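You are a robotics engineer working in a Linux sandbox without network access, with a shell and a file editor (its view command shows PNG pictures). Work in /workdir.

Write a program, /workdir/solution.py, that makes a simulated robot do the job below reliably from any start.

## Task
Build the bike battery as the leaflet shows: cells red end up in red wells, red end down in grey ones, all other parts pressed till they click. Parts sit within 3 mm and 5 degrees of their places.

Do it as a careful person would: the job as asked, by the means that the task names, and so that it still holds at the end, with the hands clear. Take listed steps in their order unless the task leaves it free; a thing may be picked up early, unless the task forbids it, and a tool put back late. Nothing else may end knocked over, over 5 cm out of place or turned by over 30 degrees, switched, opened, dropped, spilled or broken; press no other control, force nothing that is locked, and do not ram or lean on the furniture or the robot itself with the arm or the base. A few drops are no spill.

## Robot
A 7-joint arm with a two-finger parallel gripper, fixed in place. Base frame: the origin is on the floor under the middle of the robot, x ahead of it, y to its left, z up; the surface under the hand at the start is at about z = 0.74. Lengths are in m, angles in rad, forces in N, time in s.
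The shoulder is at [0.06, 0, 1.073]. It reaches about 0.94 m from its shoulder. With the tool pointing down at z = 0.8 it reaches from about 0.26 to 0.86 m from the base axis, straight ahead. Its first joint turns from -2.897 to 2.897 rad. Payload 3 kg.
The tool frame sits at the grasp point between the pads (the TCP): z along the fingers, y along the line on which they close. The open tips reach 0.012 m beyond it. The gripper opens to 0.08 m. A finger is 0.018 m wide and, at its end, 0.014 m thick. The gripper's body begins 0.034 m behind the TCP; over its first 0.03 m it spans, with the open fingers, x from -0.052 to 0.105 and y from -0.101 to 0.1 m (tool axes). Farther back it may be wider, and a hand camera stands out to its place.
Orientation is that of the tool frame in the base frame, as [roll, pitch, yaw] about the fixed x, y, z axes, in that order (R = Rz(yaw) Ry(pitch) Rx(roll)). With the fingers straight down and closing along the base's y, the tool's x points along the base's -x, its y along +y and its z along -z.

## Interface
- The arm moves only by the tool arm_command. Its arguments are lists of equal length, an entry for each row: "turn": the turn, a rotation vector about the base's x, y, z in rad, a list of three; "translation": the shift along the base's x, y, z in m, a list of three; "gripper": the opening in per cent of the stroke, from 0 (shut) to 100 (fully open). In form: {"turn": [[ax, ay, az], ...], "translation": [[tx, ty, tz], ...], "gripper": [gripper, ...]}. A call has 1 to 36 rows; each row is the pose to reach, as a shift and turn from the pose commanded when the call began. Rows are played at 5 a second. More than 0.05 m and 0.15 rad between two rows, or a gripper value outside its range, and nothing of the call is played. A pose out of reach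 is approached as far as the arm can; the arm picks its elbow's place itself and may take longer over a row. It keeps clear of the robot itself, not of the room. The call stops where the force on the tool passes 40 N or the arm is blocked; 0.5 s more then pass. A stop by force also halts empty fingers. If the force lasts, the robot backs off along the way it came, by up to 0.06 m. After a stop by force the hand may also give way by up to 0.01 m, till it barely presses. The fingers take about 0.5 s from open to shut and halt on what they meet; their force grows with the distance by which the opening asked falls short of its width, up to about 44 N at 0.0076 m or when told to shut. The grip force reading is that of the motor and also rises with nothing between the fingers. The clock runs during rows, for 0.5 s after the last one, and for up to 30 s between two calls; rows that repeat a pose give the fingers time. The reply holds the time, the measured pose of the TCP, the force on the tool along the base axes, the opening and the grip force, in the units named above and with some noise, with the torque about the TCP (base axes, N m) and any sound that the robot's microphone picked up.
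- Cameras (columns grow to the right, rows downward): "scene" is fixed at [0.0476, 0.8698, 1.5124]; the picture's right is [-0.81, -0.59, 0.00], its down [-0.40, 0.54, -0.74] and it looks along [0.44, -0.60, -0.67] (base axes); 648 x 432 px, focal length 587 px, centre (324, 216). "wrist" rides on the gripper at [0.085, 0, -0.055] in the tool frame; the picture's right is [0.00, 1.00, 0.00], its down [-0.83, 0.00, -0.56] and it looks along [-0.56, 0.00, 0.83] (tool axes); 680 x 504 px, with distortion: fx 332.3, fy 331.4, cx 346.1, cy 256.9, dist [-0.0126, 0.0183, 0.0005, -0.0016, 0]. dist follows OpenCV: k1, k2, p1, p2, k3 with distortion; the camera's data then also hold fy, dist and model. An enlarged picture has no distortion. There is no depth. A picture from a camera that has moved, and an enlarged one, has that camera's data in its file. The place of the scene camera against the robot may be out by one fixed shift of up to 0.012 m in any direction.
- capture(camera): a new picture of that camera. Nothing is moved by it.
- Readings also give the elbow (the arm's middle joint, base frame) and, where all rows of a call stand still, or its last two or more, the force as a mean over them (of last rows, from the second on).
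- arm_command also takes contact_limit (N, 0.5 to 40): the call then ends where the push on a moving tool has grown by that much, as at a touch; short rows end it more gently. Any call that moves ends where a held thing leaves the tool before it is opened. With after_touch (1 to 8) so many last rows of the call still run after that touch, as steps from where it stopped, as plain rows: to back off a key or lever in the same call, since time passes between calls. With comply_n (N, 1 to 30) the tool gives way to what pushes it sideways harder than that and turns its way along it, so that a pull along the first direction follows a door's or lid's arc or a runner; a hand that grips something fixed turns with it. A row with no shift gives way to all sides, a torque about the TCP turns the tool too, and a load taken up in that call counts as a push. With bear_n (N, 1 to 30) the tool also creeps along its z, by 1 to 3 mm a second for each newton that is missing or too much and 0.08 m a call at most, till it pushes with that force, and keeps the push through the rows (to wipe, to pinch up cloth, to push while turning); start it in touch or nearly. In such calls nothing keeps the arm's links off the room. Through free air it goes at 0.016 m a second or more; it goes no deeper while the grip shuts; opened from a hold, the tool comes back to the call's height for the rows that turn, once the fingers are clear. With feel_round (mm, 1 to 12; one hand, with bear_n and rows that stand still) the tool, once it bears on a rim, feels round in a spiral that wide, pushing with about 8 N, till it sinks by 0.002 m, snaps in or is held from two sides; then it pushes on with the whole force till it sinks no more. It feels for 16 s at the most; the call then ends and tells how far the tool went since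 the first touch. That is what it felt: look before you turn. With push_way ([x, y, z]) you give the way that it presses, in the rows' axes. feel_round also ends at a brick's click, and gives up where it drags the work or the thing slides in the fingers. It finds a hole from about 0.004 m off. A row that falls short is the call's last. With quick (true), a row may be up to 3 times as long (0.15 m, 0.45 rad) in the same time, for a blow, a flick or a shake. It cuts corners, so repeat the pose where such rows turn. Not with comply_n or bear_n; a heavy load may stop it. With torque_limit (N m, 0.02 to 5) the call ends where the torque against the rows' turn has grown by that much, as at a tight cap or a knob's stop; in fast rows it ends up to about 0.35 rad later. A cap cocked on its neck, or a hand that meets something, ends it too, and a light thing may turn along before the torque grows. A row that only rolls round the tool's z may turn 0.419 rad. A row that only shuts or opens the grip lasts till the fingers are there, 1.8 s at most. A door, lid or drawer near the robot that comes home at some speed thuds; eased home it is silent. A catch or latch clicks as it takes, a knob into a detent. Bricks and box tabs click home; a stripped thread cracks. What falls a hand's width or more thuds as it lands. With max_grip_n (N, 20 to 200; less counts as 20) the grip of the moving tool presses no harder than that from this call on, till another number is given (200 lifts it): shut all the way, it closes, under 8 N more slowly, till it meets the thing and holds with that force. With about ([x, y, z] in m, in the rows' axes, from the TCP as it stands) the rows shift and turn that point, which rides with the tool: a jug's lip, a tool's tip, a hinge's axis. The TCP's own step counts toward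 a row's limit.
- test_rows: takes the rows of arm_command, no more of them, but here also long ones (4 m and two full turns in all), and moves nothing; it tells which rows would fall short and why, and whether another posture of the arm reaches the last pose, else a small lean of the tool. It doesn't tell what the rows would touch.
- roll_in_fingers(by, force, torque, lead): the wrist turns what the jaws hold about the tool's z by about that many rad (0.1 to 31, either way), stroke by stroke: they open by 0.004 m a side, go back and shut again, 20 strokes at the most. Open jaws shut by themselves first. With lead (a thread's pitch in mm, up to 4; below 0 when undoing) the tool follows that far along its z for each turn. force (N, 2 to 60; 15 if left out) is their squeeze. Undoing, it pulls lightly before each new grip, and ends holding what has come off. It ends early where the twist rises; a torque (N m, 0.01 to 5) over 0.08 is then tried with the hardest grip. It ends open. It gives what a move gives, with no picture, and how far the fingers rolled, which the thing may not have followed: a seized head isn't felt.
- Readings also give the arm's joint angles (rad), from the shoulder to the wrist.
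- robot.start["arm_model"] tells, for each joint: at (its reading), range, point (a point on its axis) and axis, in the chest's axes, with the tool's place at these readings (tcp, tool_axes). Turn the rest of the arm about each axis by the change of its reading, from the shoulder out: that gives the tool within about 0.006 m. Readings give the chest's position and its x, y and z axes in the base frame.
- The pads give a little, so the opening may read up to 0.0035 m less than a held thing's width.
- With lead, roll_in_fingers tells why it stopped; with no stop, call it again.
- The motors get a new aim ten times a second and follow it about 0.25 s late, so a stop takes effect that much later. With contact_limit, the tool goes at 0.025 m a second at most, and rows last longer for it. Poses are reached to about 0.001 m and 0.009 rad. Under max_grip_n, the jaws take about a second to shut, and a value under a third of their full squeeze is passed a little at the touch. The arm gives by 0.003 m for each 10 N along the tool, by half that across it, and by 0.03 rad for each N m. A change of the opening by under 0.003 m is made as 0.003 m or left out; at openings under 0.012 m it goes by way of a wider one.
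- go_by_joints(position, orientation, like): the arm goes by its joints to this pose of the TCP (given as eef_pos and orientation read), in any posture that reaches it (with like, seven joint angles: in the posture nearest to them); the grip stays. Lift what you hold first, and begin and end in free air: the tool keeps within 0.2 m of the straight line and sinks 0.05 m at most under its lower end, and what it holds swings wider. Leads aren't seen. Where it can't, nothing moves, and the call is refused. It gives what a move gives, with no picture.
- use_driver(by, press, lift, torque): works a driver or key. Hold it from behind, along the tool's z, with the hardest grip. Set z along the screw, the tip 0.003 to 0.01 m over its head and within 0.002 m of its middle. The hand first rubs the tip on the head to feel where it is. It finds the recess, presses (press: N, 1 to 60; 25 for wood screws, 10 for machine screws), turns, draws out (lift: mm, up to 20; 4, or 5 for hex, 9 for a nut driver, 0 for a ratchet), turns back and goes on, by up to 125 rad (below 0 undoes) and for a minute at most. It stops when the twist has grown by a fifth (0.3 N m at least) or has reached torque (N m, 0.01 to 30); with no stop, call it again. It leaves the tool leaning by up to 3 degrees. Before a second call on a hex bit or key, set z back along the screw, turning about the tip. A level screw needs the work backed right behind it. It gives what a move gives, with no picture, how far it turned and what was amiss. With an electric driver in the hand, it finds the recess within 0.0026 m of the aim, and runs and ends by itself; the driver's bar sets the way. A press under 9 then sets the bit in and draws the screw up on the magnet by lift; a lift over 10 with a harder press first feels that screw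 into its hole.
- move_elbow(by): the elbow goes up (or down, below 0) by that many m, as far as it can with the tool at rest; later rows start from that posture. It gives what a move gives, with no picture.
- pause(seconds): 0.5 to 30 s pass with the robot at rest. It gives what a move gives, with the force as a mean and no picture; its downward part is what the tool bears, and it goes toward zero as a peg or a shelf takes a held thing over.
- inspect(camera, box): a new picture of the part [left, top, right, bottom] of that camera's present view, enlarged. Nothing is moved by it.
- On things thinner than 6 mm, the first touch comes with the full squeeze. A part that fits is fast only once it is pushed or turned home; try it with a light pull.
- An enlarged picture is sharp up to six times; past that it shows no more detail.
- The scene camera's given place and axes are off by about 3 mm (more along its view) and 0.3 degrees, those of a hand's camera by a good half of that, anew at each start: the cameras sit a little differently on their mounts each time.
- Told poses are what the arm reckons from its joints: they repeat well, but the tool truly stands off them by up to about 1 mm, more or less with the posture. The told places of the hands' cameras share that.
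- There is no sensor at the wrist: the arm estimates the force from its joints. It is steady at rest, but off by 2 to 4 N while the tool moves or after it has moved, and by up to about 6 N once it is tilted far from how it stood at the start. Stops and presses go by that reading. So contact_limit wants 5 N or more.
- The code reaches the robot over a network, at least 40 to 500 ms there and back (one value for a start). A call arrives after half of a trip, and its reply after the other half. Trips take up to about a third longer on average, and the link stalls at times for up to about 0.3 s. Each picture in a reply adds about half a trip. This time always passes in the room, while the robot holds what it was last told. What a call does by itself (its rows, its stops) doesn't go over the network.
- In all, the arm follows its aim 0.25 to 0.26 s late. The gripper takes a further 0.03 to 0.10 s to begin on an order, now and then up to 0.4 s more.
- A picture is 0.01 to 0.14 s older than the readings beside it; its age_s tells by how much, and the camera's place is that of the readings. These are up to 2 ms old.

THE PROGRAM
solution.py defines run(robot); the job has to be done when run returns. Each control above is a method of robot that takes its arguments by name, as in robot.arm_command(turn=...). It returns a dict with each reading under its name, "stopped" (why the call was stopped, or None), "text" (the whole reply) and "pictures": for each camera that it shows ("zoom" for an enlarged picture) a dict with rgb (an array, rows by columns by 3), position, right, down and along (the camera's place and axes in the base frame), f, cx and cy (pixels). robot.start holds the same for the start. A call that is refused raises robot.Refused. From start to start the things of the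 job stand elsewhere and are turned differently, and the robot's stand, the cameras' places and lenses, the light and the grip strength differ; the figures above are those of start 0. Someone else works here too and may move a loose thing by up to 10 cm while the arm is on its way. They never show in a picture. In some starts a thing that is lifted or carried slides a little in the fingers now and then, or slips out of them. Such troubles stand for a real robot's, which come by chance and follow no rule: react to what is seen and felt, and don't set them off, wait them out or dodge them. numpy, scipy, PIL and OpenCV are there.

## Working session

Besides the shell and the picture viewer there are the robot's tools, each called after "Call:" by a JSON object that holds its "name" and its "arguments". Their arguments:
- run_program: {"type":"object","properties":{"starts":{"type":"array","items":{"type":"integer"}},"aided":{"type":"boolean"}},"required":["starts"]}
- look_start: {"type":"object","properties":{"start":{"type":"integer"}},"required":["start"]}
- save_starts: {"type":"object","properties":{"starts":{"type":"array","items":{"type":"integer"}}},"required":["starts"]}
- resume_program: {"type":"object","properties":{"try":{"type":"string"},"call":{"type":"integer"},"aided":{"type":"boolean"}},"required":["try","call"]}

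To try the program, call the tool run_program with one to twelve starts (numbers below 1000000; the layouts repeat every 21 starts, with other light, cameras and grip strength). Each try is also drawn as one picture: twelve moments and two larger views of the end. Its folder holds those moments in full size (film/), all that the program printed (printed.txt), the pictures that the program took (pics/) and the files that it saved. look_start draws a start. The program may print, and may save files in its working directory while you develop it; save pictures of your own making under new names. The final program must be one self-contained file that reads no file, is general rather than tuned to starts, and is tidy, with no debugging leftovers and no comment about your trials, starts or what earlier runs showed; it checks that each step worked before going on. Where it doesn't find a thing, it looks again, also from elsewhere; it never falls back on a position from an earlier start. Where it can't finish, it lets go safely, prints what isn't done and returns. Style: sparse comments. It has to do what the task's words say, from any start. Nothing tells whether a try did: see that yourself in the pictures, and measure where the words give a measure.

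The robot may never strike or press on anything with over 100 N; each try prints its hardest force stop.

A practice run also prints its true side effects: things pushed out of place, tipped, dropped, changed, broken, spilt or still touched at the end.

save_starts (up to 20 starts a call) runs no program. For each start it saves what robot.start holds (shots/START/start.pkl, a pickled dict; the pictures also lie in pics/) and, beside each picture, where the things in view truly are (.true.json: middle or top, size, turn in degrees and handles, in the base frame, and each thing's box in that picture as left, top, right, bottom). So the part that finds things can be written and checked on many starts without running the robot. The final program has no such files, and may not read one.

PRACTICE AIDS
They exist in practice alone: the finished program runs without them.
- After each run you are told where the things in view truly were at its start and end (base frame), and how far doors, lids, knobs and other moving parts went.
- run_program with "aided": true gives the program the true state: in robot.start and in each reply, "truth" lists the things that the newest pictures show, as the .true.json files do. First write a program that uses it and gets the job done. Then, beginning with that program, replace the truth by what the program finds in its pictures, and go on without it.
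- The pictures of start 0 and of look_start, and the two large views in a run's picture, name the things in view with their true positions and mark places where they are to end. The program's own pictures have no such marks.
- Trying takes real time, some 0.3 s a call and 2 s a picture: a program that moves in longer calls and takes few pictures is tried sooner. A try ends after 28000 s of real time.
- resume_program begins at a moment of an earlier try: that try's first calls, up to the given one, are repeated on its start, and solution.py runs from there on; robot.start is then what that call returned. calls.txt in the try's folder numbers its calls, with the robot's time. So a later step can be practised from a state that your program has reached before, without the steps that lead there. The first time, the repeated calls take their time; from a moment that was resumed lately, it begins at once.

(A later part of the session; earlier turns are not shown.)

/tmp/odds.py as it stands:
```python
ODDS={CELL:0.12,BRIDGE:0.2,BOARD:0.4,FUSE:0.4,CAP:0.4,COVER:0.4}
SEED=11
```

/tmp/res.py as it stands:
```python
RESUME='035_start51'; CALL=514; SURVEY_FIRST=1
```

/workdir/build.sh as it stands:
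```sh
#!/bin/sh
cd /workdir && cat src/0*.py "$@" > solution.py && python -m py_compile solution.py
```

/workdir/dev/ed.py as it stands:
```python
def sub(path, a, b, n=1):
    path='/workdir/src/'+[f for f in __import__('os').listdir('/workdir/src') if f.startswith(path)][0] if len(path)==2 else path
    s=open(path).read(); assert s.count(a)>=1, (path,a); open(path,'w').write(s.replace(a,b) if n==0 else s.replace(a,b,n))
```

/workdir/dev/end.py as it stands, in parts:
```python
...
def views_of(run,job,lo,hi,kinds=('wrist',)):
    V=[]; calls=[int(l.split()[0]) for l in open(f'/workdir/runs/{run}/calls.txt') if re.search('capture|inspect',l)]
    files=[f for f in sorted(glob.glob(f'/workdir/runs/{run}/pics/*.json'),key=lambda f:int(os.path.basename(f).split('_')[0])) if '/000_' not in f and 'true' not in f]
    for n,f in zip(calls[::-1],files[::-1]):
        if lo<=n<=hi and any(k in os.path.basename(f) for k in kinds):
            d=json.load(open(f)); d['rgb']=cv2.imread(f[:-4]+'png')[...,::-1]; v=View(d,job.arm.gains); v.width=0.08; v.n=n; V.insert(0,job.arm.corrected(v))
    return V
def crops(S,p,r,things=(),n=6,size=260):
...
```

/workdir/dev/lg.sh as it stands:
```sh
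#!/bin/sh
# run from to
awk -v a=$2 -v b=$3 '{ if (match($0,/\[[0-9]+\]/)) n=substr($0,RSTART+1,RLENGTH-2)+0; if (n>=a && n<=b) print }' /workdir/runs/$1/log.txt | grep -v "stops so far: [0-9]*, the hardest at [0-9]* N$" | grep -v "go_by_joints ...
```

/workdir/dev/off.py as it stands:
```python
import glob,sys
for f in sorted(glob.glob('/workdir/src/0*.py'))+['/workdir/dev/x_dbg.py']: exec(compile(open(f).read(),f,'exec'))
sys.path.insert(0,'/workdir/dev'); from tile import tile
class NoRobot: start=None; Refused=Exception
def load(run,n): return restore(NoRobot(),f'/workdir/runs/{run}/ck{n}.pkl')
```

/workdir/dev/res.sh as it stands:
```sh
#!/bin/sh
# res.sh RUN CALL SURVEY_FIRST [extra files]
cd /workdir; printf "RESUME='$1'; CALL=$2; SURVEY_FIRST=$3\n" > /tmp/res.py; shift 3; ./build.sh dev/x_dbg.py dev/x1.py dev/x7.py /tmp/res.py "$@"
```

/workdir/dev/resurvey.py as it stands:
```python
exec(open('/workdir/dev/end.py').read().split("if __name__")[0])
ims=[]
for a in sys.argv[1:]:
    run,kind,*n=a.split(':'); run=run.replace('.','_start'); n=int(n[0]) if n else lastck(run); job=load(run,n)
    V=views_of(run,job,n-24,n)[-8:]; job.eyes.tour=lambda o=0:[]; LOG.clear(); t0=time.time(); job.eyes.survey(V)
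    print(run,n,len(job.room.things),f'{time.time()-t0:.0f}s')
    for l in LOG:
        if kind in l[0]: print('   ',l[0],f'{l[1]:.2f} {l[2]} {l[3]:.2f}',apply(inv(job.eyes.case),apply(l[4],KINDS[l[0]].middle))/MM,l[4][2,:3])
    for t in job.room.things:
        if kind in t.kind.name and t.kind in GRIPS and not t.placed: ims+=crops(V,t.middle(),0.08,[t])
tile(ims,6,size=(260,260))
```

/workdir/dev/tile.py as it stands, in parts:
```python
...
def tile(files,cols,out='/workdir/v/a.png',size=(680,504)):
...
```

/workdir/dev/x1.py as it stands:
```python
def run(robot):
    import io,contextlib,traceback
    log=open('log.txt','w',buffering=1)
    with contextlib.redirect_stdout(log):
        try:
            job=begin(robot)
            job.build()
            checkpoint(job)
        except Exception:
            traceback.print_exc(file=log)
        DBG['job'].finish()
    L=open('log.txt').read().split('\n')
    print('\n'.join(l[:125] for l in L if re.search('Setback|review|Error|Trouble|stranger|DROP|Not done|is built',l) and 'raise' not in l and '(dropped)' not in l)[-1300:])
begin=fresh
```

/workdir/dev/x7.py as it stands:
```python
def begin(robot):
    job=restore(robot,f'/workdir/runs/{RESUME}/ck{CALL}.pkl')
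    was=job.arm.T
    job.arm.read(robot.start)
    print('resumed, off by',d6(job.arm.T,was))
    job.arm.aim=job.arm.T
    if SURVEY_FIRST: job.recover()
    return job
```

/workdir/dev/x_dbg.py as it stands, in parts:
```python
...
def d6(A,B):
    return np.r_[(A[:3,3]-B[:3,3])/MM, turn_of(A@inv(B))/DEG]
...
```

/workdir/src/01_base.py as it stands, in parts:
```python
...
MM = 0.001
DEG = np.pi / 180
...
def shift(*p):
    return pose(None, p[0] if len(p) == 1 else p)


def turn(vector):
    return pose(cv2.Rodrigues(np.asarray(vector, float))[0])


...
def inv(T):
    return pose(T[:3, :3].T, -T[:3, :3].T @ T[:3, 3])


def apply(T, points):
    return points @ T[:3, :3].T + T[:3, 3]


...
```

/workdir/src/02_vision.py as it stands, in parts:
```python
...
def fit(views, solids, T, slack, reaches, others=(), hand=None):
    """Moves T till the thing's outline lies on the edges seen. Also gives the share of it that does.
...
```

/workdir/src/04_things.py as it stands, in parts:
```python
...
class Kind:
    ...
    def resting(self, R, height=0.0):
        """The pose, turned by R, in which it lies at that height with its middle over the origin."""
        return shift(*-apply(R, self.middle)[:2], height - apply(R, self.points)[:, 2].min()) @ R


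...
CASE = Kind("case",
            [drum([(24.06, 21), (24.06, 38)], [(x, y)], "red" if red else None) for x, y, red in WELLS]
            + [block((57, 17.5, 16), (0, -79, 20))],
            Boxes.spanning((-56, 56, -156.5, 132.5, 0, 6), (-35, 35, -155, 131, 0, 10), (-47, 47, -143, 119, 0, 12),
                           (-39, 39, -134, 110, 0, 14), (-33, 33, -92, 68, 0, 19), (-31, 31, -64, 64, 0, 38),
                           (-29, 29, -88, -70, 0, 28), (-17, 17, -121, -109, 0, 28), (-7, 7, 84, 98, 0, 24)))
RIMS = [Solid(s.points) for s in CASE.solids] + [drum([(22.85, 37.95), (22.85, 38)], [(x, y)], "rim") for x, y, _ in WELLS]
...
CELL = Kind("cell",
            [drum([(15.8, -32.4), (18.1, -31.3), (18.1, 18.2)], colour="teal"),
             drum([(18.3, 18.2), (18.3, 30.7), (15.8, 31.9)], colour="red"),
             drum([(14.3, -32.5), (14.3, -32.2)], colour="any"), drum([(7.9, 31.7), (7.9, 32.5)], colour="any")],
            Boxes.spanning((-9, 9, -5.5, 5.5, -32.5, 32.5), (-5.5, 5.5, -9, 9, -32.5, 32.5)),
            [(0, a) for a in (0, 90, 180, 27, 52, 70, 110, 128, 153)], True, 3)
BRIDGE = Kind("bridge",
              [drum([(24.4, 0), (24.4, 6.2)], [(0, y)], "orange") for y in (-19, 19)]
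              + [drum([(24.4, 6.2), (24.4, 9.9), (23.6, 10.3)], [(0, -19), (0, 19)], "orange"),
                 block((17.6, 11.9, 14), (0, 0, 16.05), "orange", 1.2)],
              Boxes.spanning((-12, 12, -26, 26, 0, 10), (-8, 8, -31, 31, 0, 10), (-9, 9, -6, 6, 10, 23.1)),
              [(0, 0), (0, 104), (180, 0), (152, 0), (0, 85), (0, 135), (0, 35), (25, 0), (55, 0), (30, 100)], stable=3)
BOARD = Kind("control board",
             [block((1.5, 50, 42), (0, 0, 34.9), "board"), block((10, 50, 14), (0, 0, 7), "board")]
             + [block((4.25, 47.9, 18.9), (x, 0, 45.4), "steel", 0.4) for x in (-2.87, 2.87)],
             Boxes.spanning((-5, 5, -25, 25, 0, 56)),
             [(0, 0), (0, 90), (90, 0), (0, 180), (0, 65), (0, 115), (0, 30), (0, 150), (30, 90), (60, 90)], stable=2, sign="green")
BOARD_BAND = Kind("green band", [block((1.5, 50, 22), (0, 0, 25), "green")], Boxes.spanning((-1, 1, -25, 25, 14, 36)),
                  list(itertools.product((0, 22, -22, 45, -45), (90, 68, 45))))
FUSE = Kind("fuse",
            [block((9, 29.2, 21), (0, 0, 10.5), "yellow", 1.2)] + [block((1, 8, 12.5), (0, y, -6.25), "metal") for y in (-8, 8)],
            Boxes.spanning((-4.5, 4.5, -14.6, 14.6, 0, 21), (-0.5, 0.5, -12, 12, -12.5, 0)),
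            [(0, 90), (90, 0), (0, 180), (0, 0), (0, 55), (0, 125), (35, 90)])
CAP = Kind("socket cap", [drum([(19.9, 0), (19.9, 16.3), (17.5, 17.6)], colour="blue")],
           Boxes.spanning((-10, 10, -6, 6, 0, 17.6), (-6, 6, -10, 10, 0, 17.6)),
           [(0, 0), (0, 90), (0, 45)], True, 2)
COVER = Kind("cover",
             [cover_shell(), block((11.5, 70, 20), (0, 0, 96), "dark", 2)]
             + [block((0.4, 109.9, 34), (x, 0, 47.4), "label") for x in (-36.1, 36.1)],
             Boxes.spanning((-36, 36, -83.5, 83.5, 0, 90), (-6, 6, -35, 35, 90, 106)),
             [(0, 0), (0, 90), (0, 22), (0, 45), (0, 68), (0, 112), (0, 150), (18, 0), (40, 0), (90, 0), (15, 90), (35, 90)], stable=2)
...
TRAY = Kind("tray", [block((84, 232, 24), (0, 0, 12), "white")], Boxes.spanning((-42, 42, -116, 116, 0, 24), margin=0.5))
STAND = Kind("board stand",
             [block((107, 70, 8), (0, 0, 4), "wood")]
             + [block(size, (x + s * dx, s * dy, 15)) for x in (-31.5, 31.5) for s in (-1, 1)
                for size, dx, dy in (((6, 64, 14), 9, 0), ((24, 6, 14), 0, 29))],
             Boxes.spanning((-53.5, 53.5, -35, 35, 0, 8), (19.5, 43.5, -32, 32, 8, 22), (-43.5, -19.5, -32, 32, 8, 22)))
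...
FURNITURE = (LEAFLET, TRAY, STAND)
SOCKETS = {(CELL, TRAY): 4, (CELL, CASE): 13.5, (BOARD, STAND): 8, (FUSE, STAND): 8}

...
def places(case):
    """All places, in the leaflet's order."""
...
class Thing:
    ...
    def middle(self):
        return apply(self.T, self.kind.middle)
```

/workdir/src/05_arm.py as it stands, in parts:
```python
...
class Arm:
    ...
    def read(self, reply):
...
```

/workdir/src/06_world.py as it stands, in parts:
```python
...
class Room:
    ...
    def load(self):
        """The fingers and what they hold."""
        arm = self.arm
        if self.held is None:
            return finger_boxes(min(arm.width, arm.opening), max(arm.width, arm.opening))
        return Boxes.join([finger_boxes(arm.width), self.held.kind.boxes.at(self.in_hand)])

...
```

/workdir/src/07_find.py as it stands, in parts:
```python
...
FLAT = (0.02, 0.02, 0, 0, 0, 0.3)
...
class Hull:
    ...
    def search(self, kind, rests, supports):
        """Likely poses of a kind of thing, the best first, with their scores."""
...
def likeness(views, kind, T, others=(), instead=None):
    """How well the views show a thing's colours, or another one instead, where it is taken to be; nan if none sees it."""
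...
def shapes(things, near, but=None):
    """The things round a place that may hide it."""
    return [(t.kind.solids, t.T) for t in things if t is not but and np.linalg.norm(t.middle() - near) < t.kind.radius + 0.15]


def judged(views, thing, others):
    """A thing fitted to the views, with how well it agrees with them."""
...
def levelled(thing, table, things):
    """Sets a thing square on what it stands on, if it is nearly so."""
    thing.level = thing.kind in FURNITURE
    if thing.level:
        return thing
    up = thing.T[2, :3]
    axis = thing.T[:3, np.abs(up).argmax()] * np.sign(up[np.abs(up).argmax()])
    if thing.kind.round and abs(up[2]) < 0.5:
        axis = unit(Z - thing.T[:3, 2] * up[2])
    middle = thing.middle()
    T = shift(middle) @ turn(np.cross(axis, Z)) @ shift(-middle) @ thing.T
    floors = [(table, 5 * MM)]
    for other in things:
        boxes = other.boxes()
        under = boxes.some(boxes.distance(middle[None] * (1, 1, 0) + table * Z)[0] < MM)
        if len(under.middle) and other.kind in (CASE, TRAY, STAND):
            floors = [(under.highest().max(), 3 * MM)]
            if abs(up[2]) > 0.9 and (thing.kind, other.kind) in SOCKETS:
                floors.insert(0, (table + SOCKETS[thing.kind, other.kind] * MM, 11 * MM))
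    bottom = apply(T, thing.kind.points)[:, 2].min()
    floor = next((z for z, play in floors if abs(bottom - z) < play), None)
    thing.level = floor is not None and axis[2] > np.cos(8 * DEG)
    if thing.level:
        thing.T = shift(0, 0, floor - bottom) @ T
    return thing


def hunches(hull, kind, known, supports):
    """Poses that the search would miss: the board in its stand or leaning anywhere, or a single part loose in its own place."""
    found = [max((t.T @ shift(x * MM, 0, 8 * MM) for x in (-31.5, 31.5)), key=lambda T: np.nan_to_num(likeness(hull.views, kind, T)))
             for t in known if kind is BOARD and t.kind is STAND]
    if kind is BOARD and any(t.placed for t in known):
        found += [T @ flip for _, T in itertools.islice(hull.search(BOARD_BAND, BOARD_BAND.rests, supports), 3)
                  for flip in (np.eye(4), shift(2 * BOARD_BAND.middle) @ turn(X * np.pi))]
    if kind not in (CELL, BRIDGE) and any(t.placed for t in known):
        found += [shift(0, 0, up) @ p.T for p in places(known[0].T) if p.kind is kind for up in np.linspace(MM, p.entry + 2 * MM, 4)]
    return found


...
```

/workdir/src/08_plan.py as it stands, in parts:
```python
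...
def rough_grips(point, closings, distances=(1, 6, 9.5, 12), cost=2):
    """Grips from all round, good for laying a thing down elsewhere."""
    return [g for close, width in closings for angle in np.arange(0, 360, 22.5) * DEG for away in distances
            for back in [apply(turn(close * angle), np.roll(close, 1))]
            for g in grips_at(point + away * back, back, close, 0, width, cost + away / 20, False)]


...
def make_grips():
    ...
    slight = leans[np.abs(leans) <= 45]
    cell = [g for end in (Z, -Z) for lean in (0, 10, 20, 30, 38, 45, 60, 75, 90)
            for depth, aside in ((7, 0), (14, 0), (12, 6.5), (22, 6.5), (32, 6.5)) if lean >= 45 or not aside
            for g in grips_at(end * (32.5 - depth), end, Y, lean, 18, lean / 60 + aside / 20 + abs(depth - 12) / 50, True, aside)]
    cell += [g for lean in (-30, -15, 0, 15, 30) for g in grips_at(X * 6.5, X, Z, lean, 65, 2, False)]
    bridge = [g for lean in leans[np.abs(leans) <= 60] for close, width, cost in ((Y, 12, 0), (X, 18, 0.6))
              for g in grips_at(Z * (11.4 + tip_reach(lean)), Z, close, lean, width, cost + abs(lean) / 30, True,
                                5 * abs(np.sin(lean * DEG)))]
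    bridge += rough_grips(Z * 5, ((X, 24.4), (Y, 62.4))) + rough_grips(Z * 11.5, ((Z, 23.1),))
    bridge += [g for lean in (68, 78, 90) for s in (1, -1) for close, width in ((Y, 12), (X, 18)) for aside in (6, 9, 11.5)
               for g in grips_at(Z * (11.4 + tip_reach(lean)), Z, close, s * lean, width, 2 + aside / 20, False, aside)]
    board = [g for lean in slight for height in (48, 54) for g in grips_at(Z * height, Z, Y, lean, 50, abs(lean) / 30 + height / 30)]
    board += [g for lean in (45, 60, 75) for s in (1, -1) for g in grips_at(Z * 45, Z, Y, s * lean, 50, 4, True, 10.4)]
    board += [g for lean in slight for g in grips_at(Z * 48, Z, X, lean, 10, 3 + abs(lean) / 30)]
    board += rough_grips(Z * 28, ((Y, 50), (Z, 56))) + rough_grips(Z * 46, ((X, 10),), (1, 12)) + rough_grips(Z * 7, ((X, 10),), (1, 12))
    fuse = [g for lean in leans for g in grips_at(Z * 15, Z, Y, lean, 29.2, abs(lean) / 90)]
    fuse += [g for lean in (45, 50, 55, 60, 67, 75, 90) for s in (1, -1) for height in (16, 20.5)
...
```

```bash
cd /workdir && export OMP_NUM_THREADS=1 OPENBLAS_NUM_THREADS=1; python - <<'EOF'
import glob,re,numpy as np
D={}
for f in glob.glob('runs/03[578]_start*/log.txt'):
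    k=None;last=None
    for l in open(f):
        m=re.search(r'PLAN (a cell|a bridge|the \w+)',l)
        if m: k=m.group(1)
        m=re.search(r'\] (touch|felt) \[(.*?)\]',l)
        if m: last=float(m.group(2).split()[2])
        m=re.search(r'seated \[(.*?)\]',l)
        if m: D.setdefault(k,[]).append(last-float(m.group(1).split()[2]))
for k,v in D.items(): print(k,len(v),np.percentile(v,[10,50,90]).round(1))
EOF
python - <<'EOF'
exec(open('/workdir/dev/ed.py').read())
sub('04',"SOCKETS = {(CELL, TRAY): 4, (CELL, CASE): 13.5, (BOARD, STAND): 8, (FUSE, STAND): 8}",
 "SOCKETS = {(CELL, TRAY): 4, (CELL, CASE): 13.5, (BOARD, STAND): 8, (FUSE, STAND): 8, (BOARD, CASE): 18, (CAP, CASE): 14.5}")
sub('07',"floors.insert(0, (table + SOCKETS[thing.kind, other.kind] * MM, 11 * MM))","floors.append((table + SOCKETS[thing.kind, other.kind] * MM, 11 * MM))")
sub('07',"floor = next((z for z, play in floors if abs(bottom - z) < play), None)","floor = min((z for z, play in floors if abs(bottom - z) < play), key=lambda z: abs(bottom - z), default=None)")
sub('08',"bridge += rough_grips(Z * 5, ((X, 24.4), (Y, 62.4))) + rough_grips(Z * 11.5, ((Z, 23.1),))",
 "bridge += rough_grips(Z * 8, ((X, 24.4),), (1, 6, 9.5)) + rough_grips(Z * 5, ((Y, 62.4),)) + rough_grips(Z * 11.5, ((Z, 23.1),))")
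EOF
python dev/resurvey.py 039.76:board:457 039.76:board:517 039.74:board:702 2>&1 | tail -30
```

```text
a bridge 95 [1.  1.2 1.4]
the control 19 [0.  0.  1.3]
the fuse 19 [3.7 4.9 5.4]
the socket 18 [1.2 1.3 1.8]
the cover 18 [0.9 1.3 1.6]
    control board 0.59 4 0.26 [-25.31 -43.11  15.16] [-0.04 -0.08  1.  ]
    control board 0.55 4 0.12 [32.44  2.92 31.95] [-0.  0. -1.]
    control board 0.44 2 0.12 [  5.73 -70.27  98.75] [0.07 0.01 1.  ]
    control board 0.41 2 0.32 [ 26.19 -31.68  45.95] [-0. -0. -1.]
    control board 0.40 1 0.20 [ -0.4  -76.79  58.11] [-0.48 -0.88  0.04]
    control board 0.38 1 0.26 [28.65 46.   45.95] [0. 0. 1.]
039_start76 517 23 151s
    board stand 0.70 7 0.60 [ 114.41 -237.79   11.  ] [0. 0. 1.]
    control board 0.00 1 0.45 [ 113.25 -211.18   -4.15] [-0.1   0.02 -1.  ]
    control board 0.52 14 0.20 [  2.24 -79.23  45.95] [-0.  0. -1.]
    control board 0.61 2 0.23 [34.68 43.94 41.95] [0. 0. 1.]
    control board 0.58 2 0.12 [31.49  4.7  45.95] [0. 0. 1.]
    control board 0.57 4 0.12 [-8.42 66.89 45.95] [0. 0. 1.]
    control board 0.54 3 0.24 [ 33.95 -72.2   45.95] [0. 0. 1.]
    control board 0.53 1 0.15 [ 11.39 -66.83  45.95] [-0.  0. -1.]
    control board 0.48 2 0.15 [31.36 -0.65 40.31] [-0.21  0.16  0.96]
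    control board 0.47 5 0.17 [ 13.63 -85.31  71.71] [-0.46  0.03  0.89]
    control board 0.45 2 0.26 [-16.45 -70.42  25.42] [-0.3   0.42  0.86]
039_start74 702 23 174s
    board stand 0.68 4 0.65 [ 141.75 -224.51   11.  ] [0. 0. 1.]
    control board 0.00 1 0.11 [ 137.83 -194.51   35.95] [0. 0. 1.]
    control board 0.45 11 0.43 [ -0.59 -78.51  45.95] [0. 0. 1.]
    control board 0.60 3 0.19 [34.84 43.33 45.95] [0. 0. 1.]
    control board 0.58 6 0.22 [24.7   1.81 28.41] [-0.    0.04 -1.  ]
    control board 0.57 2 0.06 [ -7.18 -62.7   31.95] [0. 0. 1.]
    control board 0.56 1 0.13 [37.28 25.6  59.55] [-0.01 -0.06  1.  ]
    control board 0.55 2 0.23 [-28.44 -24.01  26.86] [-0.14 -0.14  0.98]
    control board 0.53 2 0.22 [29.99 28.49 45.96] [-0. -0. -1.]
    control board 0.51 5 0.27 [ 26.87 -42.79  12.29] [-0.04 -0.15  0.99]
    control board 0.50 2 0.09 [-30.88 -70.19  31.95] [0. 0. 1.]
```

```bash
cd /workdir && export OMP_NUM_THREADS=1 OPENBLAS_NUM_THREADS=1; cat > dev/t1.py <<'EOF'
exec(open('/workdir/dev/end.py').read().split("if __name__")[0])
ims=[]
for run,n in (('039_start76',457),('039_start74',702),('039_start76',426),('039_start74',675)):
    if not os.path.exists(f'/workdir/runs/{run}/ck{n}.pkl'): n=max(k for k in (int(re.findall(r'ck(\d+)',f)[0]) for f in glob.glob(f'/workdir/runs/{run}/ck*.pkl')) if k<=n)
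    job=load(run,n); V=views_of(run,job,n-24,n)[-8:]
    if len(V)<8: continue
    p=[p for p in job.places if p.kind is BOARD][0]; t=Thing(BOARD,shift(0,0,4*MM)@p.T); t.level=True
    others=shapes([x for x in job.room.things if x.kind is not BOARD],t.middle())
    T,share=fit(V,BOARD.solids,t.T,FLAT,np.geomspace(2*BOARD.grain,2*MM,5),others)
    print(run,n,len(V),'share',share,d6(T,t.T),'like',likeness(V,BOARD,t.T,others),'band',likeness(V,BOARD_BAND,t.T,others+[(BOARD.solids[1:],t.T)]),judged(V,t,others)[0])
    ims+=crops(V,t.middle(),0.06,[t],n=5,size=330)
tile(ims[:10],5,size=(330,330))
EOF
python dev/t1.py; grep -n "def colour_score" -A32 src/02_vision.py
```

```text
039_start76 457 8 share 0.4955555555555556 [-0.14  1.18  0.    0.    0.    0.15] like 0.28777677 band 0.16656798 0.1347379427802046
039_start74 702 8 share 0.468682505399568 [-0.59  0.49  0.    0.    0.    0.91] like 0.7478677 band 0.3994489 0.4291017490697631
6:def colour_score(rgb, name):
7-    """How well colours (float, 0..1) match a named colour, from 0 to 1."""
8-    hsv = cv2.cvtColor(np.ascontiguousarray(rgb, np.float32).reshape(-1, 1, 3), cv2.COLOR_RGB2HSV)
9-    h, s, v = np.moveaxis(hsv.reshape(rgb.shape), -1, 0)
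10-
11-    def tint(a, b, c, d, pale, full):
12-        hue = (h - a) % 360 + a
13-        return ramp(hue, a, b) * ramp(hue, d, c) * ramp(s, pale, full) * ramp(v * s, 0.035, 0.08)
14-
15-    if name == "red":
16-        return tint(-28, -16, 10, 16, 0.28, 0.5)
17-    if name == "teal":
18-        return tint(108, 128, 185, 200, 0.14, 0.3)
19-    if name == "orange":
20-        return np.maximum(tint(10, 16, 39, 45, 0.6, 0.75) * ramp(v, 0.2, 0.35), tint(10, 16, 32, 38, 0.42, 0.52) * ramp(v, 0.82, 0.9))
21-    if name == "yellow":
22-        return np.maximum(tint(42, 48, 66, 74, 0.35, 0.55), tint(34, 39, 66, 74, 0.75, 0.88) * ramp(v, 0.85, 0.7))
23-    if name == "blue":
24-        return tint(195, 205, 238, 250, 0.3, 0.45)
25-    if name == "green":
26-        return tint(75, 92, 146, 156, 0.25, 0.42)
27-    if name == "board":
28-        return np.maximum(tint(75, 92, 146, 156, 0.25, 0.42), ramp(v, 0.3, 0.18))
29-    if name == "steel":
30-        return ramp(v, 0.26, 0.38) * ramp(s, 0.45, 0.35)
31-    if name == "wood":
32-        return tint(20, 26, 40, 45, 0.33, 0.44) * ramp(s, 0.8, 0.7)
33-    if name == "table":
34-        beige = ramp(h, 15, 28) * ramp(h, 75, 62) * ramp(s, 0.04, 0.08) * ramp(v, 0.4, 0.55)
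35-        return np.maximum(beige, ramp(v, 0.88, 0.96)) * ramp(s, 0.42, 0.32)
36-    if name == "paper":
37-        return 1 - ramp(h, 15, 28) * ramp(h, 75, 62) * ramp(s, 0.075, 0.125) * ramp(v, 0.3, 0.45)
38-    if name == "dark":
```

View /workdir/v/a.png

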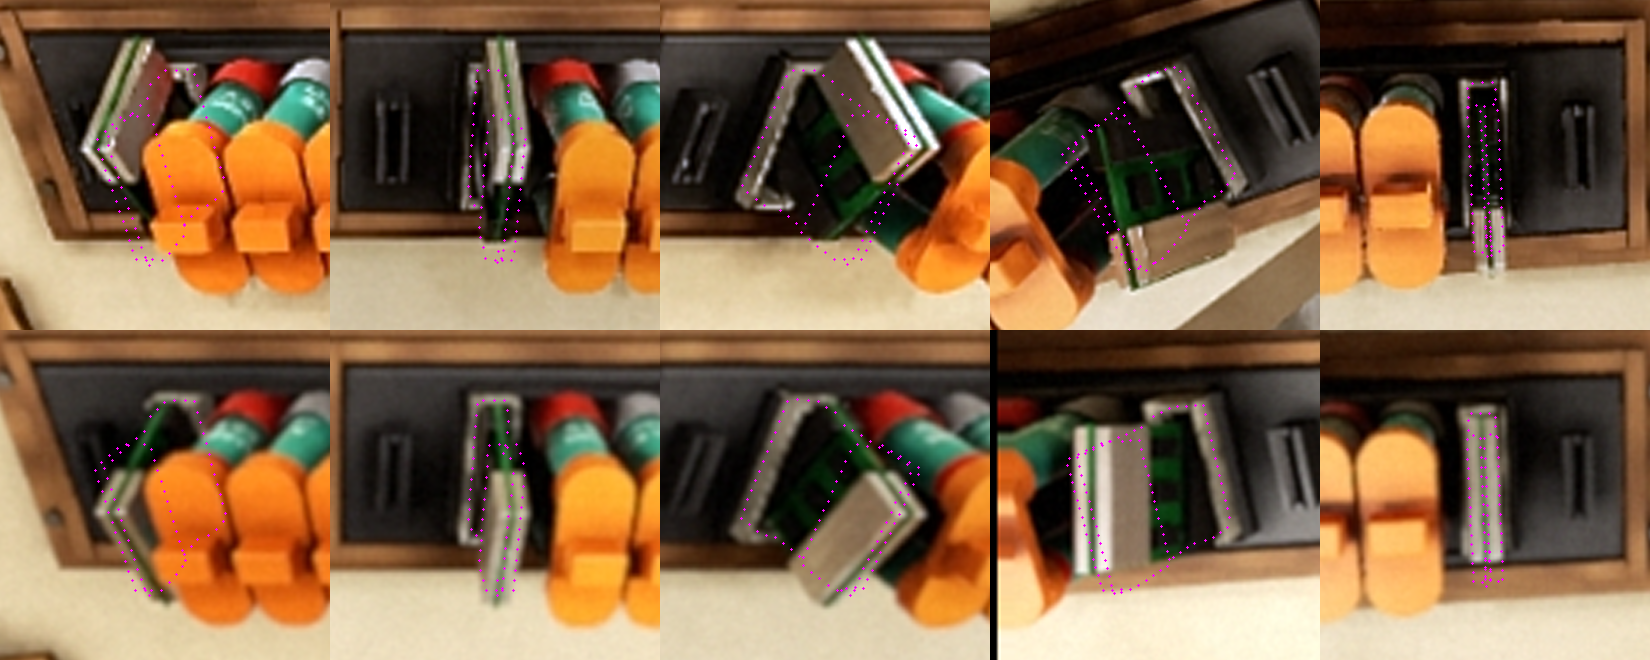

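```bash
cd /workdir && export OMP_NUM_THREADS=1 OPENBLAS_NUM_THREADS=1; python - <<'EOF'
exec(open('/workdir/dev/ed.py').read())
sub('04',", (BOARD, CASE): 18, (CAP, CASE): 14.5}",", (CAP, CASE): 14.5}")
sub('04',"(-29, 29, -88, -70, 0, 28), (-17, 17, -121, -109, 0, 28), (-7, 7, 84, 98, 0, 24)))",
 "(-29, 29, -88, -85, 0, 28), (-29, 29, -73, -70, 0, 28), (-17, 17, -121, -109, 0, 28), (-7, 7, 84, 98, 0, 24)))")
EOF
cat > dev/t2.py <<'EOF'
exec(open('/workdir/dev/end.py').read().split("if __name__")[0])
ims=[]
for run,n in (('039_start76',457),('039_start76',517)):
    job=load(run,n); V=views_of(run,job,n-24,n)[-8:]
    p=[p for p in job.places if p.kind is BOARD][0]
    known=[x for x in job.room.things if x.kind is not BOARD]
    others=shapes(known,p.T[:3,3]); R=[]
    for a in (-135,-90,-45,45,90,135,180):
      for dx in (-8,0,8):
        for bottom in (5,14):
            t=levelled(Thing(BOARD,p.T@shift(0,dx*MM,0)@BOARD.resting(turn(X*a*DEG),bottom*MM)),job.room.table,known)
            m,T=judged(V,t,others); R.append((m,a,dx,bottom,T))
    R.sort(key=lambda r:-r[0])
    for m,a,dx,b,T in R[:8]: print(run,n,f'{m:.2f}',a,dx,b,apply(inv(job.eyes.case)@T,BOARD.middle)/MM,T[2,:3])
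    t=Thing(BOARD,R[0][4]); ims+=crops(V,t.middle(),0.06,[t],n=5,size=330)
tile(ims[:10],5,size=(330,330))
EOF
time python dev/t2.py
```

```text
039_start76 457 0.28 -90 8 5 [ -8.66 -78.37  44.  ] [ 0. -1.  0.]
039_start76 457 0.28 -45 8 5 [ -9.83 -79.12  56.36] [-0.   -0.72  0.69]
039_start76 457 0.24 -90 8 14 [ -7.02 -77.94  50.52] [ 0.03 -0.99  0.1 ]
039_start76 457 0.23 -90 0 14 [ -2.57 -79.59  52.13] [-0.05 -1.   -0.01]
039_start76 457 0.22 -45 0 5 [ -0.68 -78.23  58.8 ] [ 0.01 -0.72  0.69]
039_start76 457 0.21 -45 8 14 [ -5.88 -78.51  65.83] [ 0.02 -0.75  0.66]
039_start76 457 0.20 -90 0 5 [ -0.5  -77.05  44.  ] [ 0. -1.  0.]
039_start76 457 0.18 45 -8 14 [  9.74 -78.73  65.19] [-0.01  0.63  0.78]
039_start76 517 0.38 -90 8 5 [ -5.89 -79.01  44.  ] [ 0. -1.  0.]
039_start76 517 0.35 -90 0 5 [ -0.14 -78.53  44.  ] [ 0. -1.  0.]
039_start76 517 0.31 -90 0 14 [ -2.24 -79.05  52.4 ] [-0.   -1.    0.01]
039_start76 517 0.27 -90 -8 14 [  4.29 -76.97  51.67] [ 0.02 -1.   -0.04]
039_start76 517 0.26 -45 8 5 [ -8.23 -79.37  55.89] [-0.03 -0.73  0.68]
039_start76 517 0.24 -45 0 5 [ -0.32 -77.68  55.38] [ 0.01 -0.69  0.73]
039_start76 517 0.24 -90 8 14 [ -7.72 -79.05  52.69] [-0.01 -1.    0.02]
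039_start76 517 0.24 -90 -8 5 [  7.32 -77.81  44.  ] [ 0. -1.  0.]
real	0m30.920s
user	0m30.853s
sys	0m0.078s
```

View /workdir/v/a.png

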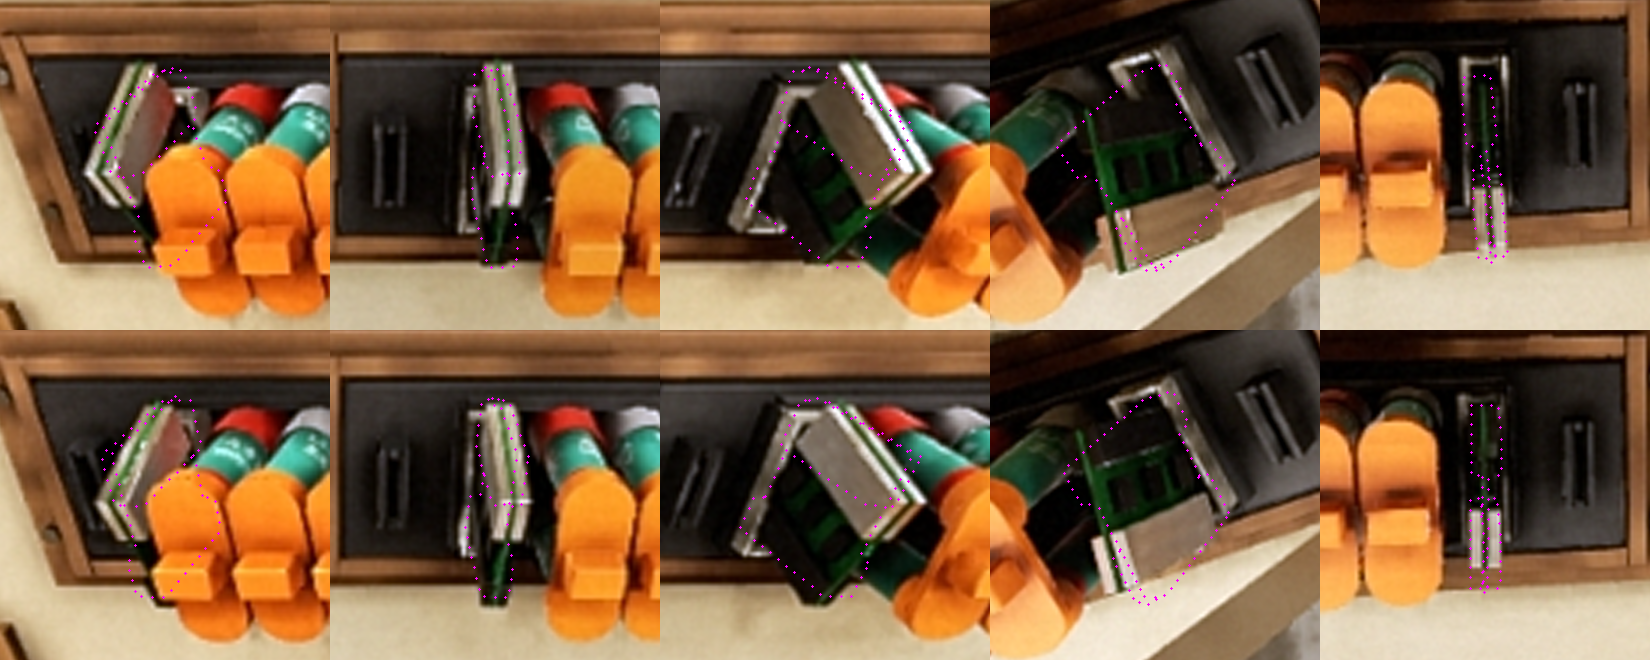

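```bash
cd /workdir && export OMP_NUM_THREADS=1 OPENBLAS_NUM_THREADS=1; python - <<'EOF'
exec(open('/workdir/dev/ed.py').read())
sub('07',"""        found += [shift(0, 0, up) @ p.T for p in places(known[0].T) if p.kind is kind for up in np.linspace(MM, p.entry + 2 * MM, 4)]
""","""        home = next(p for p in places(known[0].T) if p.kind is kind)
        found += [shift(0, 0, up) @ home.T for up in np.linspace(MM, home.entry + 2 * MM, 4)]
        found += [home.T @ kind.resting(turn(X * a * DEG), 5 * MM) for a in (-90, -70, -45, 45, 70, 90) if kind is BOARD]
""")
EOF
sed -i 's/V=views_of(run,job,n-24,n)\[-8:\]; job.eyes.tour=lambda o=0:\[\]/V=views_of(run,job,n-24,n)[-8:]; job.eyes.tour=lambda o=0:[]/' dev/resurvey.py
(python dev/resurvey.py 039.74:board:702 > /tmp/o1.txt 2>&1; ) ; python dev/resurvey.py 039.76:board:457 039.76:board:517 2>&1 | grep -v "stand" | awk '!/control/ || $5>0.2' ; grep -v stand /tmp/o1.txt | awk '!/control/ || $5>0.2'
```

```text
Traceback (most recent call last):
  File "/workdir/dev/resurvey.py", line 5, in <module>
    V=views_of(run,job,n-24,n)[-8:]; job.eyes.tour=lambda o=0:[]; LOG.clear(); t0=time.time(); job.eyes.survey(V)
                                                                                               ~~~~~~~~~~~~~~~^^^
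  File "/workdir/src/09_job.py", line 79, in survey
    found = locate(hull, kind, count, known) if count else []
            ~~~~~~^^^^^^^^^^^^^^^^^^^^^^^^^^
  File "/workdir/src/07_find.py", line 218, in locate
    found += sought(hull, kind, count, known, kind.rests)
             ~~~~~~^^^^^^^^^^^^^^^^^^^^^^^^^^^^^^^^^^^^^^
  File "/workdir/src/07_find.py", line 236, in sought
    guesses = [(np.inf, T) for T in hunches(hull, kind, known, supports)]
                                    ~~~~~~~^^^^^^^^^^^^^^^^^^^^^^^^^^^^^
  File "/workdir/src/07_find.py", line 208, in hunches
    home = next(p for p in places(known[0].T) if p.kind is kind)
StopIteration
Traceback (most recent call last):
  File "/workdir/dev/resurvey.py", line 5, in <module>
    V=views_of(run,job,n-24,n)[-8:]; job.eyes.tour=lambda o=0:[]; LOG.clear(); t0=time.time(); job.eyes.survey(V)
                                                                                               ~~~~~~~~~~~~~~~^^^
  File "/workdir/src/09_job.py", line 79, in survey
    found = locate(hull, kind, count, known) if count else []
            ~~~~~~^^^^^^^^^^^^^^^^^^^^^^^^^^
  File "/workdir/src/07_find.py", line 218, in locate
    found += sought(hull, kind, count, known, kind.rests)
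             ~~~~~~^^^^^^^^^^^^^^^^^^^^^^^^^^^^^^^^^^^^^^
  File "/workdir/src/07_find.py", line 236, in sought
    guesses = [(np.inf, T) for T in hunches(hull, kind, known, supports)]
                                    ~~~~~~~^^^^^^^^^^^^^^^^^^^^^^^^^^^^^
  File "/workdir/src/07_find.py", line 208, in hunches
    home = next(p for p in places(known[0].T) if p.kind is kind)
StopIteration
```

View /workdir/v/a.png

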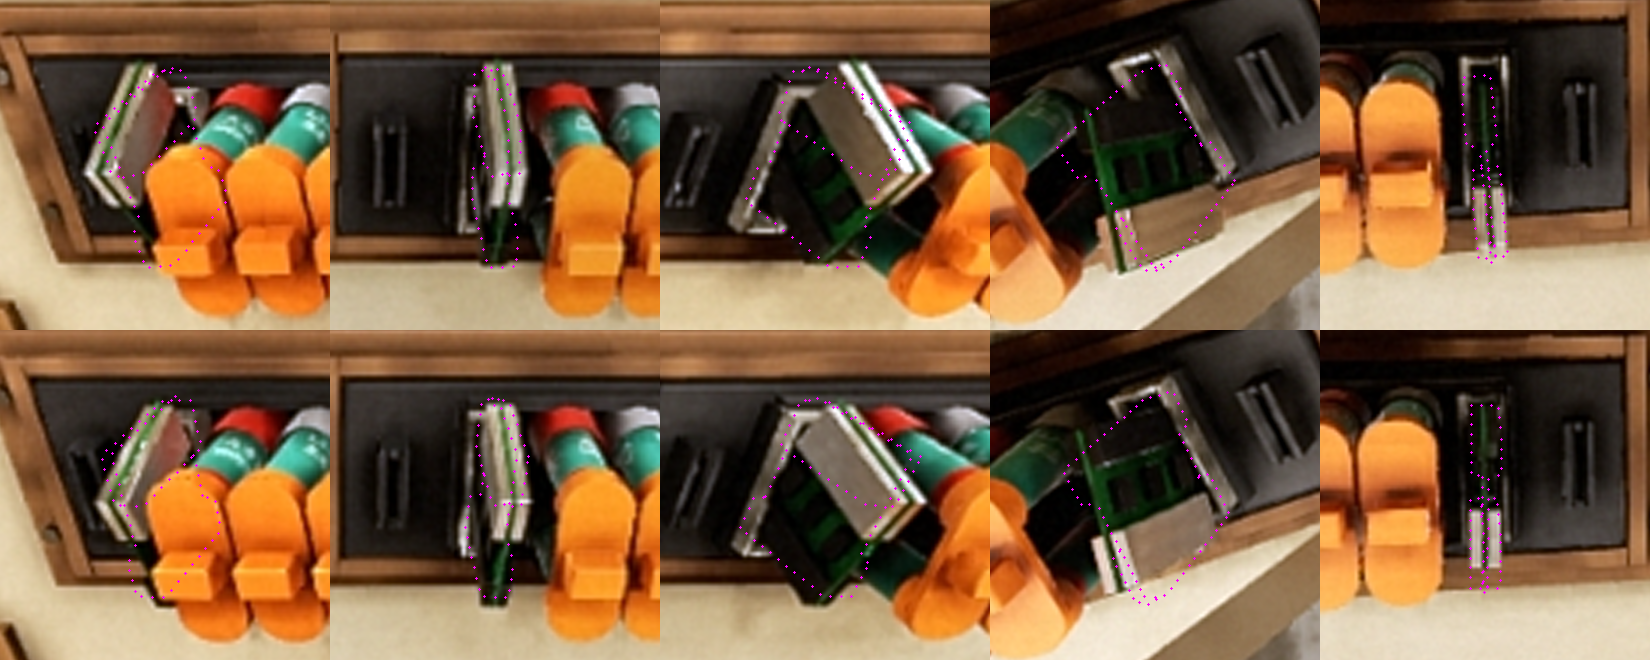

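```bash
cd /workdir && export OMP_NUM_THREADS=1 OPENBLAS_NUM_THREADS=1; python - <<'EOF'
exec(open('/workdir/dev/ed.py').read())
sub('07',"    if kind not in (CELL, BRIDGE) and any(t.placed for t in known):\n","    if kind in (BOARD, FUSE, CAP, COVER) and any(t.placed for t in known):\n")
EOF
python dev/resurvey.py 039.74:board:702 > /tmp/o1.txt 2>&1 & sleep 20; python dev/resurvey.py 039.76:board:457 039.76:board:517 2>&1 | grep -v "stand" | awk '!/control/ || $5>0.2' ; wait; grep -v stand /tmp/o1.txt | awk '!/control/ || $5>0.2'
```

```text
039_start76 457 23 87s
    control board 0.50 14 0.33 [-11.27 -79.02  48.69] [-0.    0.9   0.43]
039_start76 517 23 122s
    control board 0.00 1 0.45 [ 113.25 -211.18   -4.15] [-0.1   0.02 -1.  ]
    control board 0.51 14 0.44 [ -3.28 -78.81  46.91] [-0.01 -0.95  0.32]
    control board 0.60 1 0.24 [34.78 47.51 41.95] [0. 0. 1.]
039_start74 702 23 89s
    control board 0.45 12 0.40 [ -0.26 -78.15  46.95] [0. 0. 1.]
    control board 0.60 2 0.22 [31.5  44.18 38.91] [-0.11  0.04  0.99]
```

```bash
cd /workdir && ./dev/res.sh 039_start76 457 1
```

```text
(no output)
```

Call:
{"name": "resume_program", "arguments": {"try": "039_start76", "call": 457}}

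```text
start 76: the program ran to its end; ended at 1114 s after 268 calls; force stops 0; side effects: none; picture: runs/040_start76/film.png
truly, at the start (base frame, m): battery cell middle [0.669, -0.483, 0.772], turned -15.0 degrees; battery cell middle [0.474, -0.758, 0.772], turned 146.0 degrees; battery cell middle [0.528, -0.526, 0.776], turned -106.0 degrees; battery cell middle [0.528, -0.574, 0.776], turned -69.0 degrees; battery cell middle [0.385, -0.455, 0.772], turned -110.0 degrees; battery cell middle [0.48, -0.574, 0.776], turned 5.0 degrees; battery cell middle [0.432, -0.526, 0.776], turned 42.0 degrees; battery cell middle [0.432, -0.574, 0.776], turned 79.0 degrees; battery cell middle [0.209, -0.397, 0.772], turned -169.0 degrees; battery cell middle [0.384, -0.574, 0.776], turned 153.0 degrees; cell bridge middle [-0.249, -0.586, 0.751], turned 73.0 degrees; cell bridge middle [0.13, -0.667, 0.751], turned -50.0 degrees; cell bridge middle [-0.011, -0.46, 0.751], turned 87.0 degrees; cell bridge middle [-0.194, -0.528, 0.751], turned 79.0 degrees; cell bridge middle [-0.278, -0.42, 0.751], turned -166.0 degrees; control board middle [-0.017, -0.653, 0.776], turned -178.0 degrees
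truly, at the end (base frame, m): plug-in fuse middle [0.077, -0.54, 0.772], turned 180.0 degrees; socket cap middle [0.283, -0.54, 0.763], turned 140.0 degrees; battery hood middle [0.18, -0.54, 0.808], turned 0.0 degrees; battery base middle [0.18, -0.54, 0.762], turned -180.0 degrees; parts holder middle [-0.047, -0.654, 0.751], turned -178.0 degrees; cell holder middle [0.48, -0.55, 0.752], turned 180.0 degrees; leaflet middle [0.11, -0.902, 0.873], turned -178.0 degrees
Setback: the control board was not gripped.
Setback: the control board did not click.
  [676] review [0.81 0.85 0.83 0.89 0.8   nan 1.   0.98 0.87  nan  nan  nan 1.   0.22 1.   0.66 0.95 0.9 ]
The battery is built.
```

```bash
cd /workdir && ./dev/lg.sh 040_start76 0 680 150 | cut -c1-150 | grep -v "hand moved\|wide\|search" | head -90; ./dev/res.sh 039_start72 424 1
```

```text
resumed, off by [-0.1  -0.1  -0.1   0.   -0.    0.06]
[479] t=669 PLAN the control board 11.4 w56 t69o8>t23o8 home=False from [ 20.78 -77.37  49.95]
  [485] close control board moved [-2.89  0.33 -1.01 -0.39  0.02 -2.81] share 0.42 like 0.47
  [487] down [ 0.01 -0.36  0.28 -0.12  0.15  0.03]
  [490] grip 0.0 32.7
Setback: the control board was not gripped.
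[510] t=743 PLAN the control board 11.8 w56 t68o8>t23o8 home=False from [ 17.34 -77.56  44.  ]
  [516] close control board moved [-2.47  0.59  0.06 -0.    0.   -2.39] share 0.33 like 0.51
  [518] down [ 0.37 -0.05  0.41 -0.1   0.01 -0.02]
  [521] grip 54.9 43.2
[527] t=797 PLAN again 8.3 w56 t21o8>t21o8 home=False from [ -27.82 -234.14    5.  ]
    [534] {'contact_limit': 5} at [ -32.48 -262.02   18.86] F [-1.   0.4  1.4] w 54.9 | stopped in row 9: touch
[536] t=823 PLAN the control board 4.6 w50 t45o8>t45o8 home=True from [ -27.6 -234.2    5. ]
  [542] close control board moved [ 0.13 -0.13 -0.25 -0.   -0.   -0.26] share 0.43 like 0.68
  [544] down [ 0.23  0.09  0.45  0.1  -0.02  0.05]
  [547] grip 49.3 42.8
[552] t=846 PLAN again 0.3 w50 t57o8>t57o8 home=True from [  0. -79.  14.]
  [555] case [ 0.    0.21 -0.42  0.    0.   -0.05] share 0.48
  [559] touch [ 0.34 -0.38 -2.25 -0.13  0.05 -0.41] [-0.3  0.4  1.7]
  [560] press [ 0.2  0.2 -2.1] [-0.3   1.32  1.49] 0
  [561] seated [ 0.54 -0.18 -4.35 -0.13  0.05 -0.41] [-0.4  1.5  1.5]
Setback: the control board did not click.
[588] t=896 PLAN the control board 3.6 w50 t48o8>t45o8 home=True from [ -0.34 -75.36  36.12]
  [594] close control board moved [ 0.03 -0.22 -0.48 -0.98 -0.04 -0.34] share 0.43 like 0.90
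  [596] down [ 0.27  0.04 -0.17  0.22  0.05  0.2 ]
  [598] grip 49.9 42.8
  [604] case [ 0.    0.09 -0.39  0.    0.   -0.03] share 0.50
    [607] {'contact_limit': 7} at [ -0.34 -79.21  62.76] F [ 1.  -0.2  0.2] w 49.9 | heard: snap stopped in row 8: touch
  [607] touch [ 0.06  0.24  1.14  0.12  0.42 -0.11] [ 1.  -0.2  0.2]
  [608] seated [ 0.06  0.44  1.34 -0.09  0.07 -0.03] [ 0.4   0.1  -1.55]
[610] t=956 PLAN the fuse 2.4 w29 t23o8>t67o8 home=True from [-159.72 -182.23    4.5 ]
  [616] close fuse moved [ 0.18  0.08  0.03  0.   -0.    0.25] share 0.82 like 0.90
  [618] down [-0.08 -0.51  0.23  0.02  0.21 -0.12]
  [621] grip 28.2 43.3
  [628] case [ 0.39 -0.26  0.12  0.    0.   -0.01] share 0.88
    [630] {'contact_limit': 7} at [  -0.22 -125.41   50.46] F [ 0.4  0.3 -2.4] w 28.2 | stopped in row 6: touch
  [630] touch [0.07 0.4  7.45 0.01 0.23 0.1 ] [ 0.4  0.3 -2.4]
  [631] press [ 0.  -0.2  0.1] [0.36 1.04 3.17] 0
  [632] press [-0.2 -0.3 -1.6] [0.08 0.87 6.16] 0
  [633] press [-0.3 -0.7 -2.2] [-0.66  1.67 10.08] 0
  [634] press [-0.3 -0.3 -2.7] [ 0.07  0.91 14.37] 0
  [635] press [-0.2 -0.5 -3.3] [-0.94  1.06 18.22] 0
    [636] {} at [  -0.42 -125.51   42.96] F [-0.5 -0.1 14.3] w 28.2 | heard: snap
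  [636] press [-0.1  0.2 -7.5] [-0.06 -0.52 14.47] 1
  [637] seated [-0.03  0.7  -0.05 -0.2  -0.23 -0.43] [ 0.6  0.1 -1.5]
[639] t=991 PLAN the socket cap 1.2 w20 t23o8>t23o8 home=True from [ -70.68 -392.61    0.  ]
  [645] close socket cap moved [0.09 0.13 0.11 0.   0.   0.  ] share 1.00 like 1.00
  [645] hole 0.96 1.01 False
  [647] down [ 0.75 -0.13 -0.5   0.03 -0.11 -0.03]
  [650] grip 15.2 22.3
  [658] case [-0.59  0.11  0.2   0.    0.   -0.01] share 0.93
    [662] {'contact_limit': 7} at [-0.29 92.19 32.66] F [-0.9 -0.5  0.9] w 18.9 | stopped in row 7: touch
  [662] touch [ 0.17  0.15  2.01 -0.26  0.04 -0.01] [-0.9 -0.5  0.9]
  [663] press [ 0.1 -0.3 -0.1] [-1.37  0.15  4.97] 0
  [664] press [ 0.2 -0.3 -0.2] [-1.55  0.17  9.18] 0
  [665] press [ 0.2 -0.5 -0.2] [-2.5   1.59 13.86] 0
  [666] press [ 0.  -0.6 -0.2] [-2.76  1.69 20.17] 0
  [667] press [ 0.2 -0.5 -0.4] [-3.91 -0.05 23.89] 0
    [668] {} at [ 0.01 91.99 30.96] F [-2.  -0.7 25.4] w 18.9 | heard: snap
  [668] press [-0.2 -0.3 -1.7] [-1.99 -0.82 25.45] 1
  [669] seated [-0.03  0.35  0.31 -0.48  0.04 -0.04] [0.1 0.2 0.8]
  [676] review [0.81 0.85 0.83 0.89 0.8   nan 1.   0.98 0.87  nan  nan  nan 1.   0.22 1.   0.66 0.95 0.9 ]
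[676] t=1040 PLAN the cover 4.7 w70 t15o5>t75o5 home=False from [217.99 144.35  36.3 ]
```

Call:
{"name": "resume_program", "arguments": {"try": "039_start72", "call": 424}}

```text
start 72: the program ran to its end; ended at 1183 s after 239 calls; force stops 0; side effects: none; picture: runs/041_start72/film.png
truly, at the start (base frame, m): battery cell middle [0.045, 0.524, 0.772], turned 30.0 degrees; battery cell middle [0.194, 0.76, 0.772], turned 146.0 degrees; battery cell middle [0.093, 0.63, 0.776], turned 30.0 degrees; battery cell middle [0.126, 0.665, 0.776], turned 67.0 degrees; battery cell middle [0.127, 0.597, 0.776], turned 104.0 degrees; battery cell middle [0.161, 0.632, 0.776], turned 141.0 degrees; battery cell middle [0.162, 0.564, 0.776], turned 178.0 degrees; battery cell middle [0.195, 0.599, 0.776], turned -145.0 degrees; battery cell middle [0.236, 0.409, 0.772], turned 73.0 degrees; battery cell middle [0.23, 0.565, 0.776], turned -71.0 degrees; cell bridge middle [0.571, 0.018, 0.751], turned 127.0 degrees; cell bridge middle [0.335, 0.265, 0.751], turned -109.0 degrees; cell bridge middle [0.547, 0.448, 0.751], turned 137.0 degrees; cell bridge middle [0.573, 0.144, 0.751], turned -24.0 degrees; cell bridge middle [0.669, 0.264, 0.751], turned 178.0 degrees; control board middle [0.587, 0.402, 0.776], turned -44.0 degrees
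truly, at the end (base frame, m): plug-in fuse middle [0.434, 0.331, 0.772], turned -47.0 degrees; battery hood middle [0.36, 0.404, 0.808], turned -45.0 degrees; battery base middle [0.36, 0.404, 0.762], turned -45.0 degrees; parts holder middle [0.608, 0.381, 0.751], turned -44.0 degrees; cell holder middle [0.144, 0.615, 0.752], turned -44.0 degrees; leaflet middle [0.651, 0.62, 0.873], turned -38.0 degrees
  [633] review [0.9  0.85 0.88 0.8  0.75 1.    nan  nan 0.96 1.    nan 1.    nan 0.35 1.   0.69 0.96 0.88]
The battery is built.
```

```bash
cd /workdir && printf 'ODDS={CELL:0.1,BRIDGE:0.25,BOARD:0.4,FUSE:0.4,CAP:0.4,COVER:0.4}\nSEED=12\n' > /tmp/odds.py && ./build.sh dev/x_dbg.py dev/x1.py dev/x5.py /tmp/odds.py
```

```text
(no output)
```

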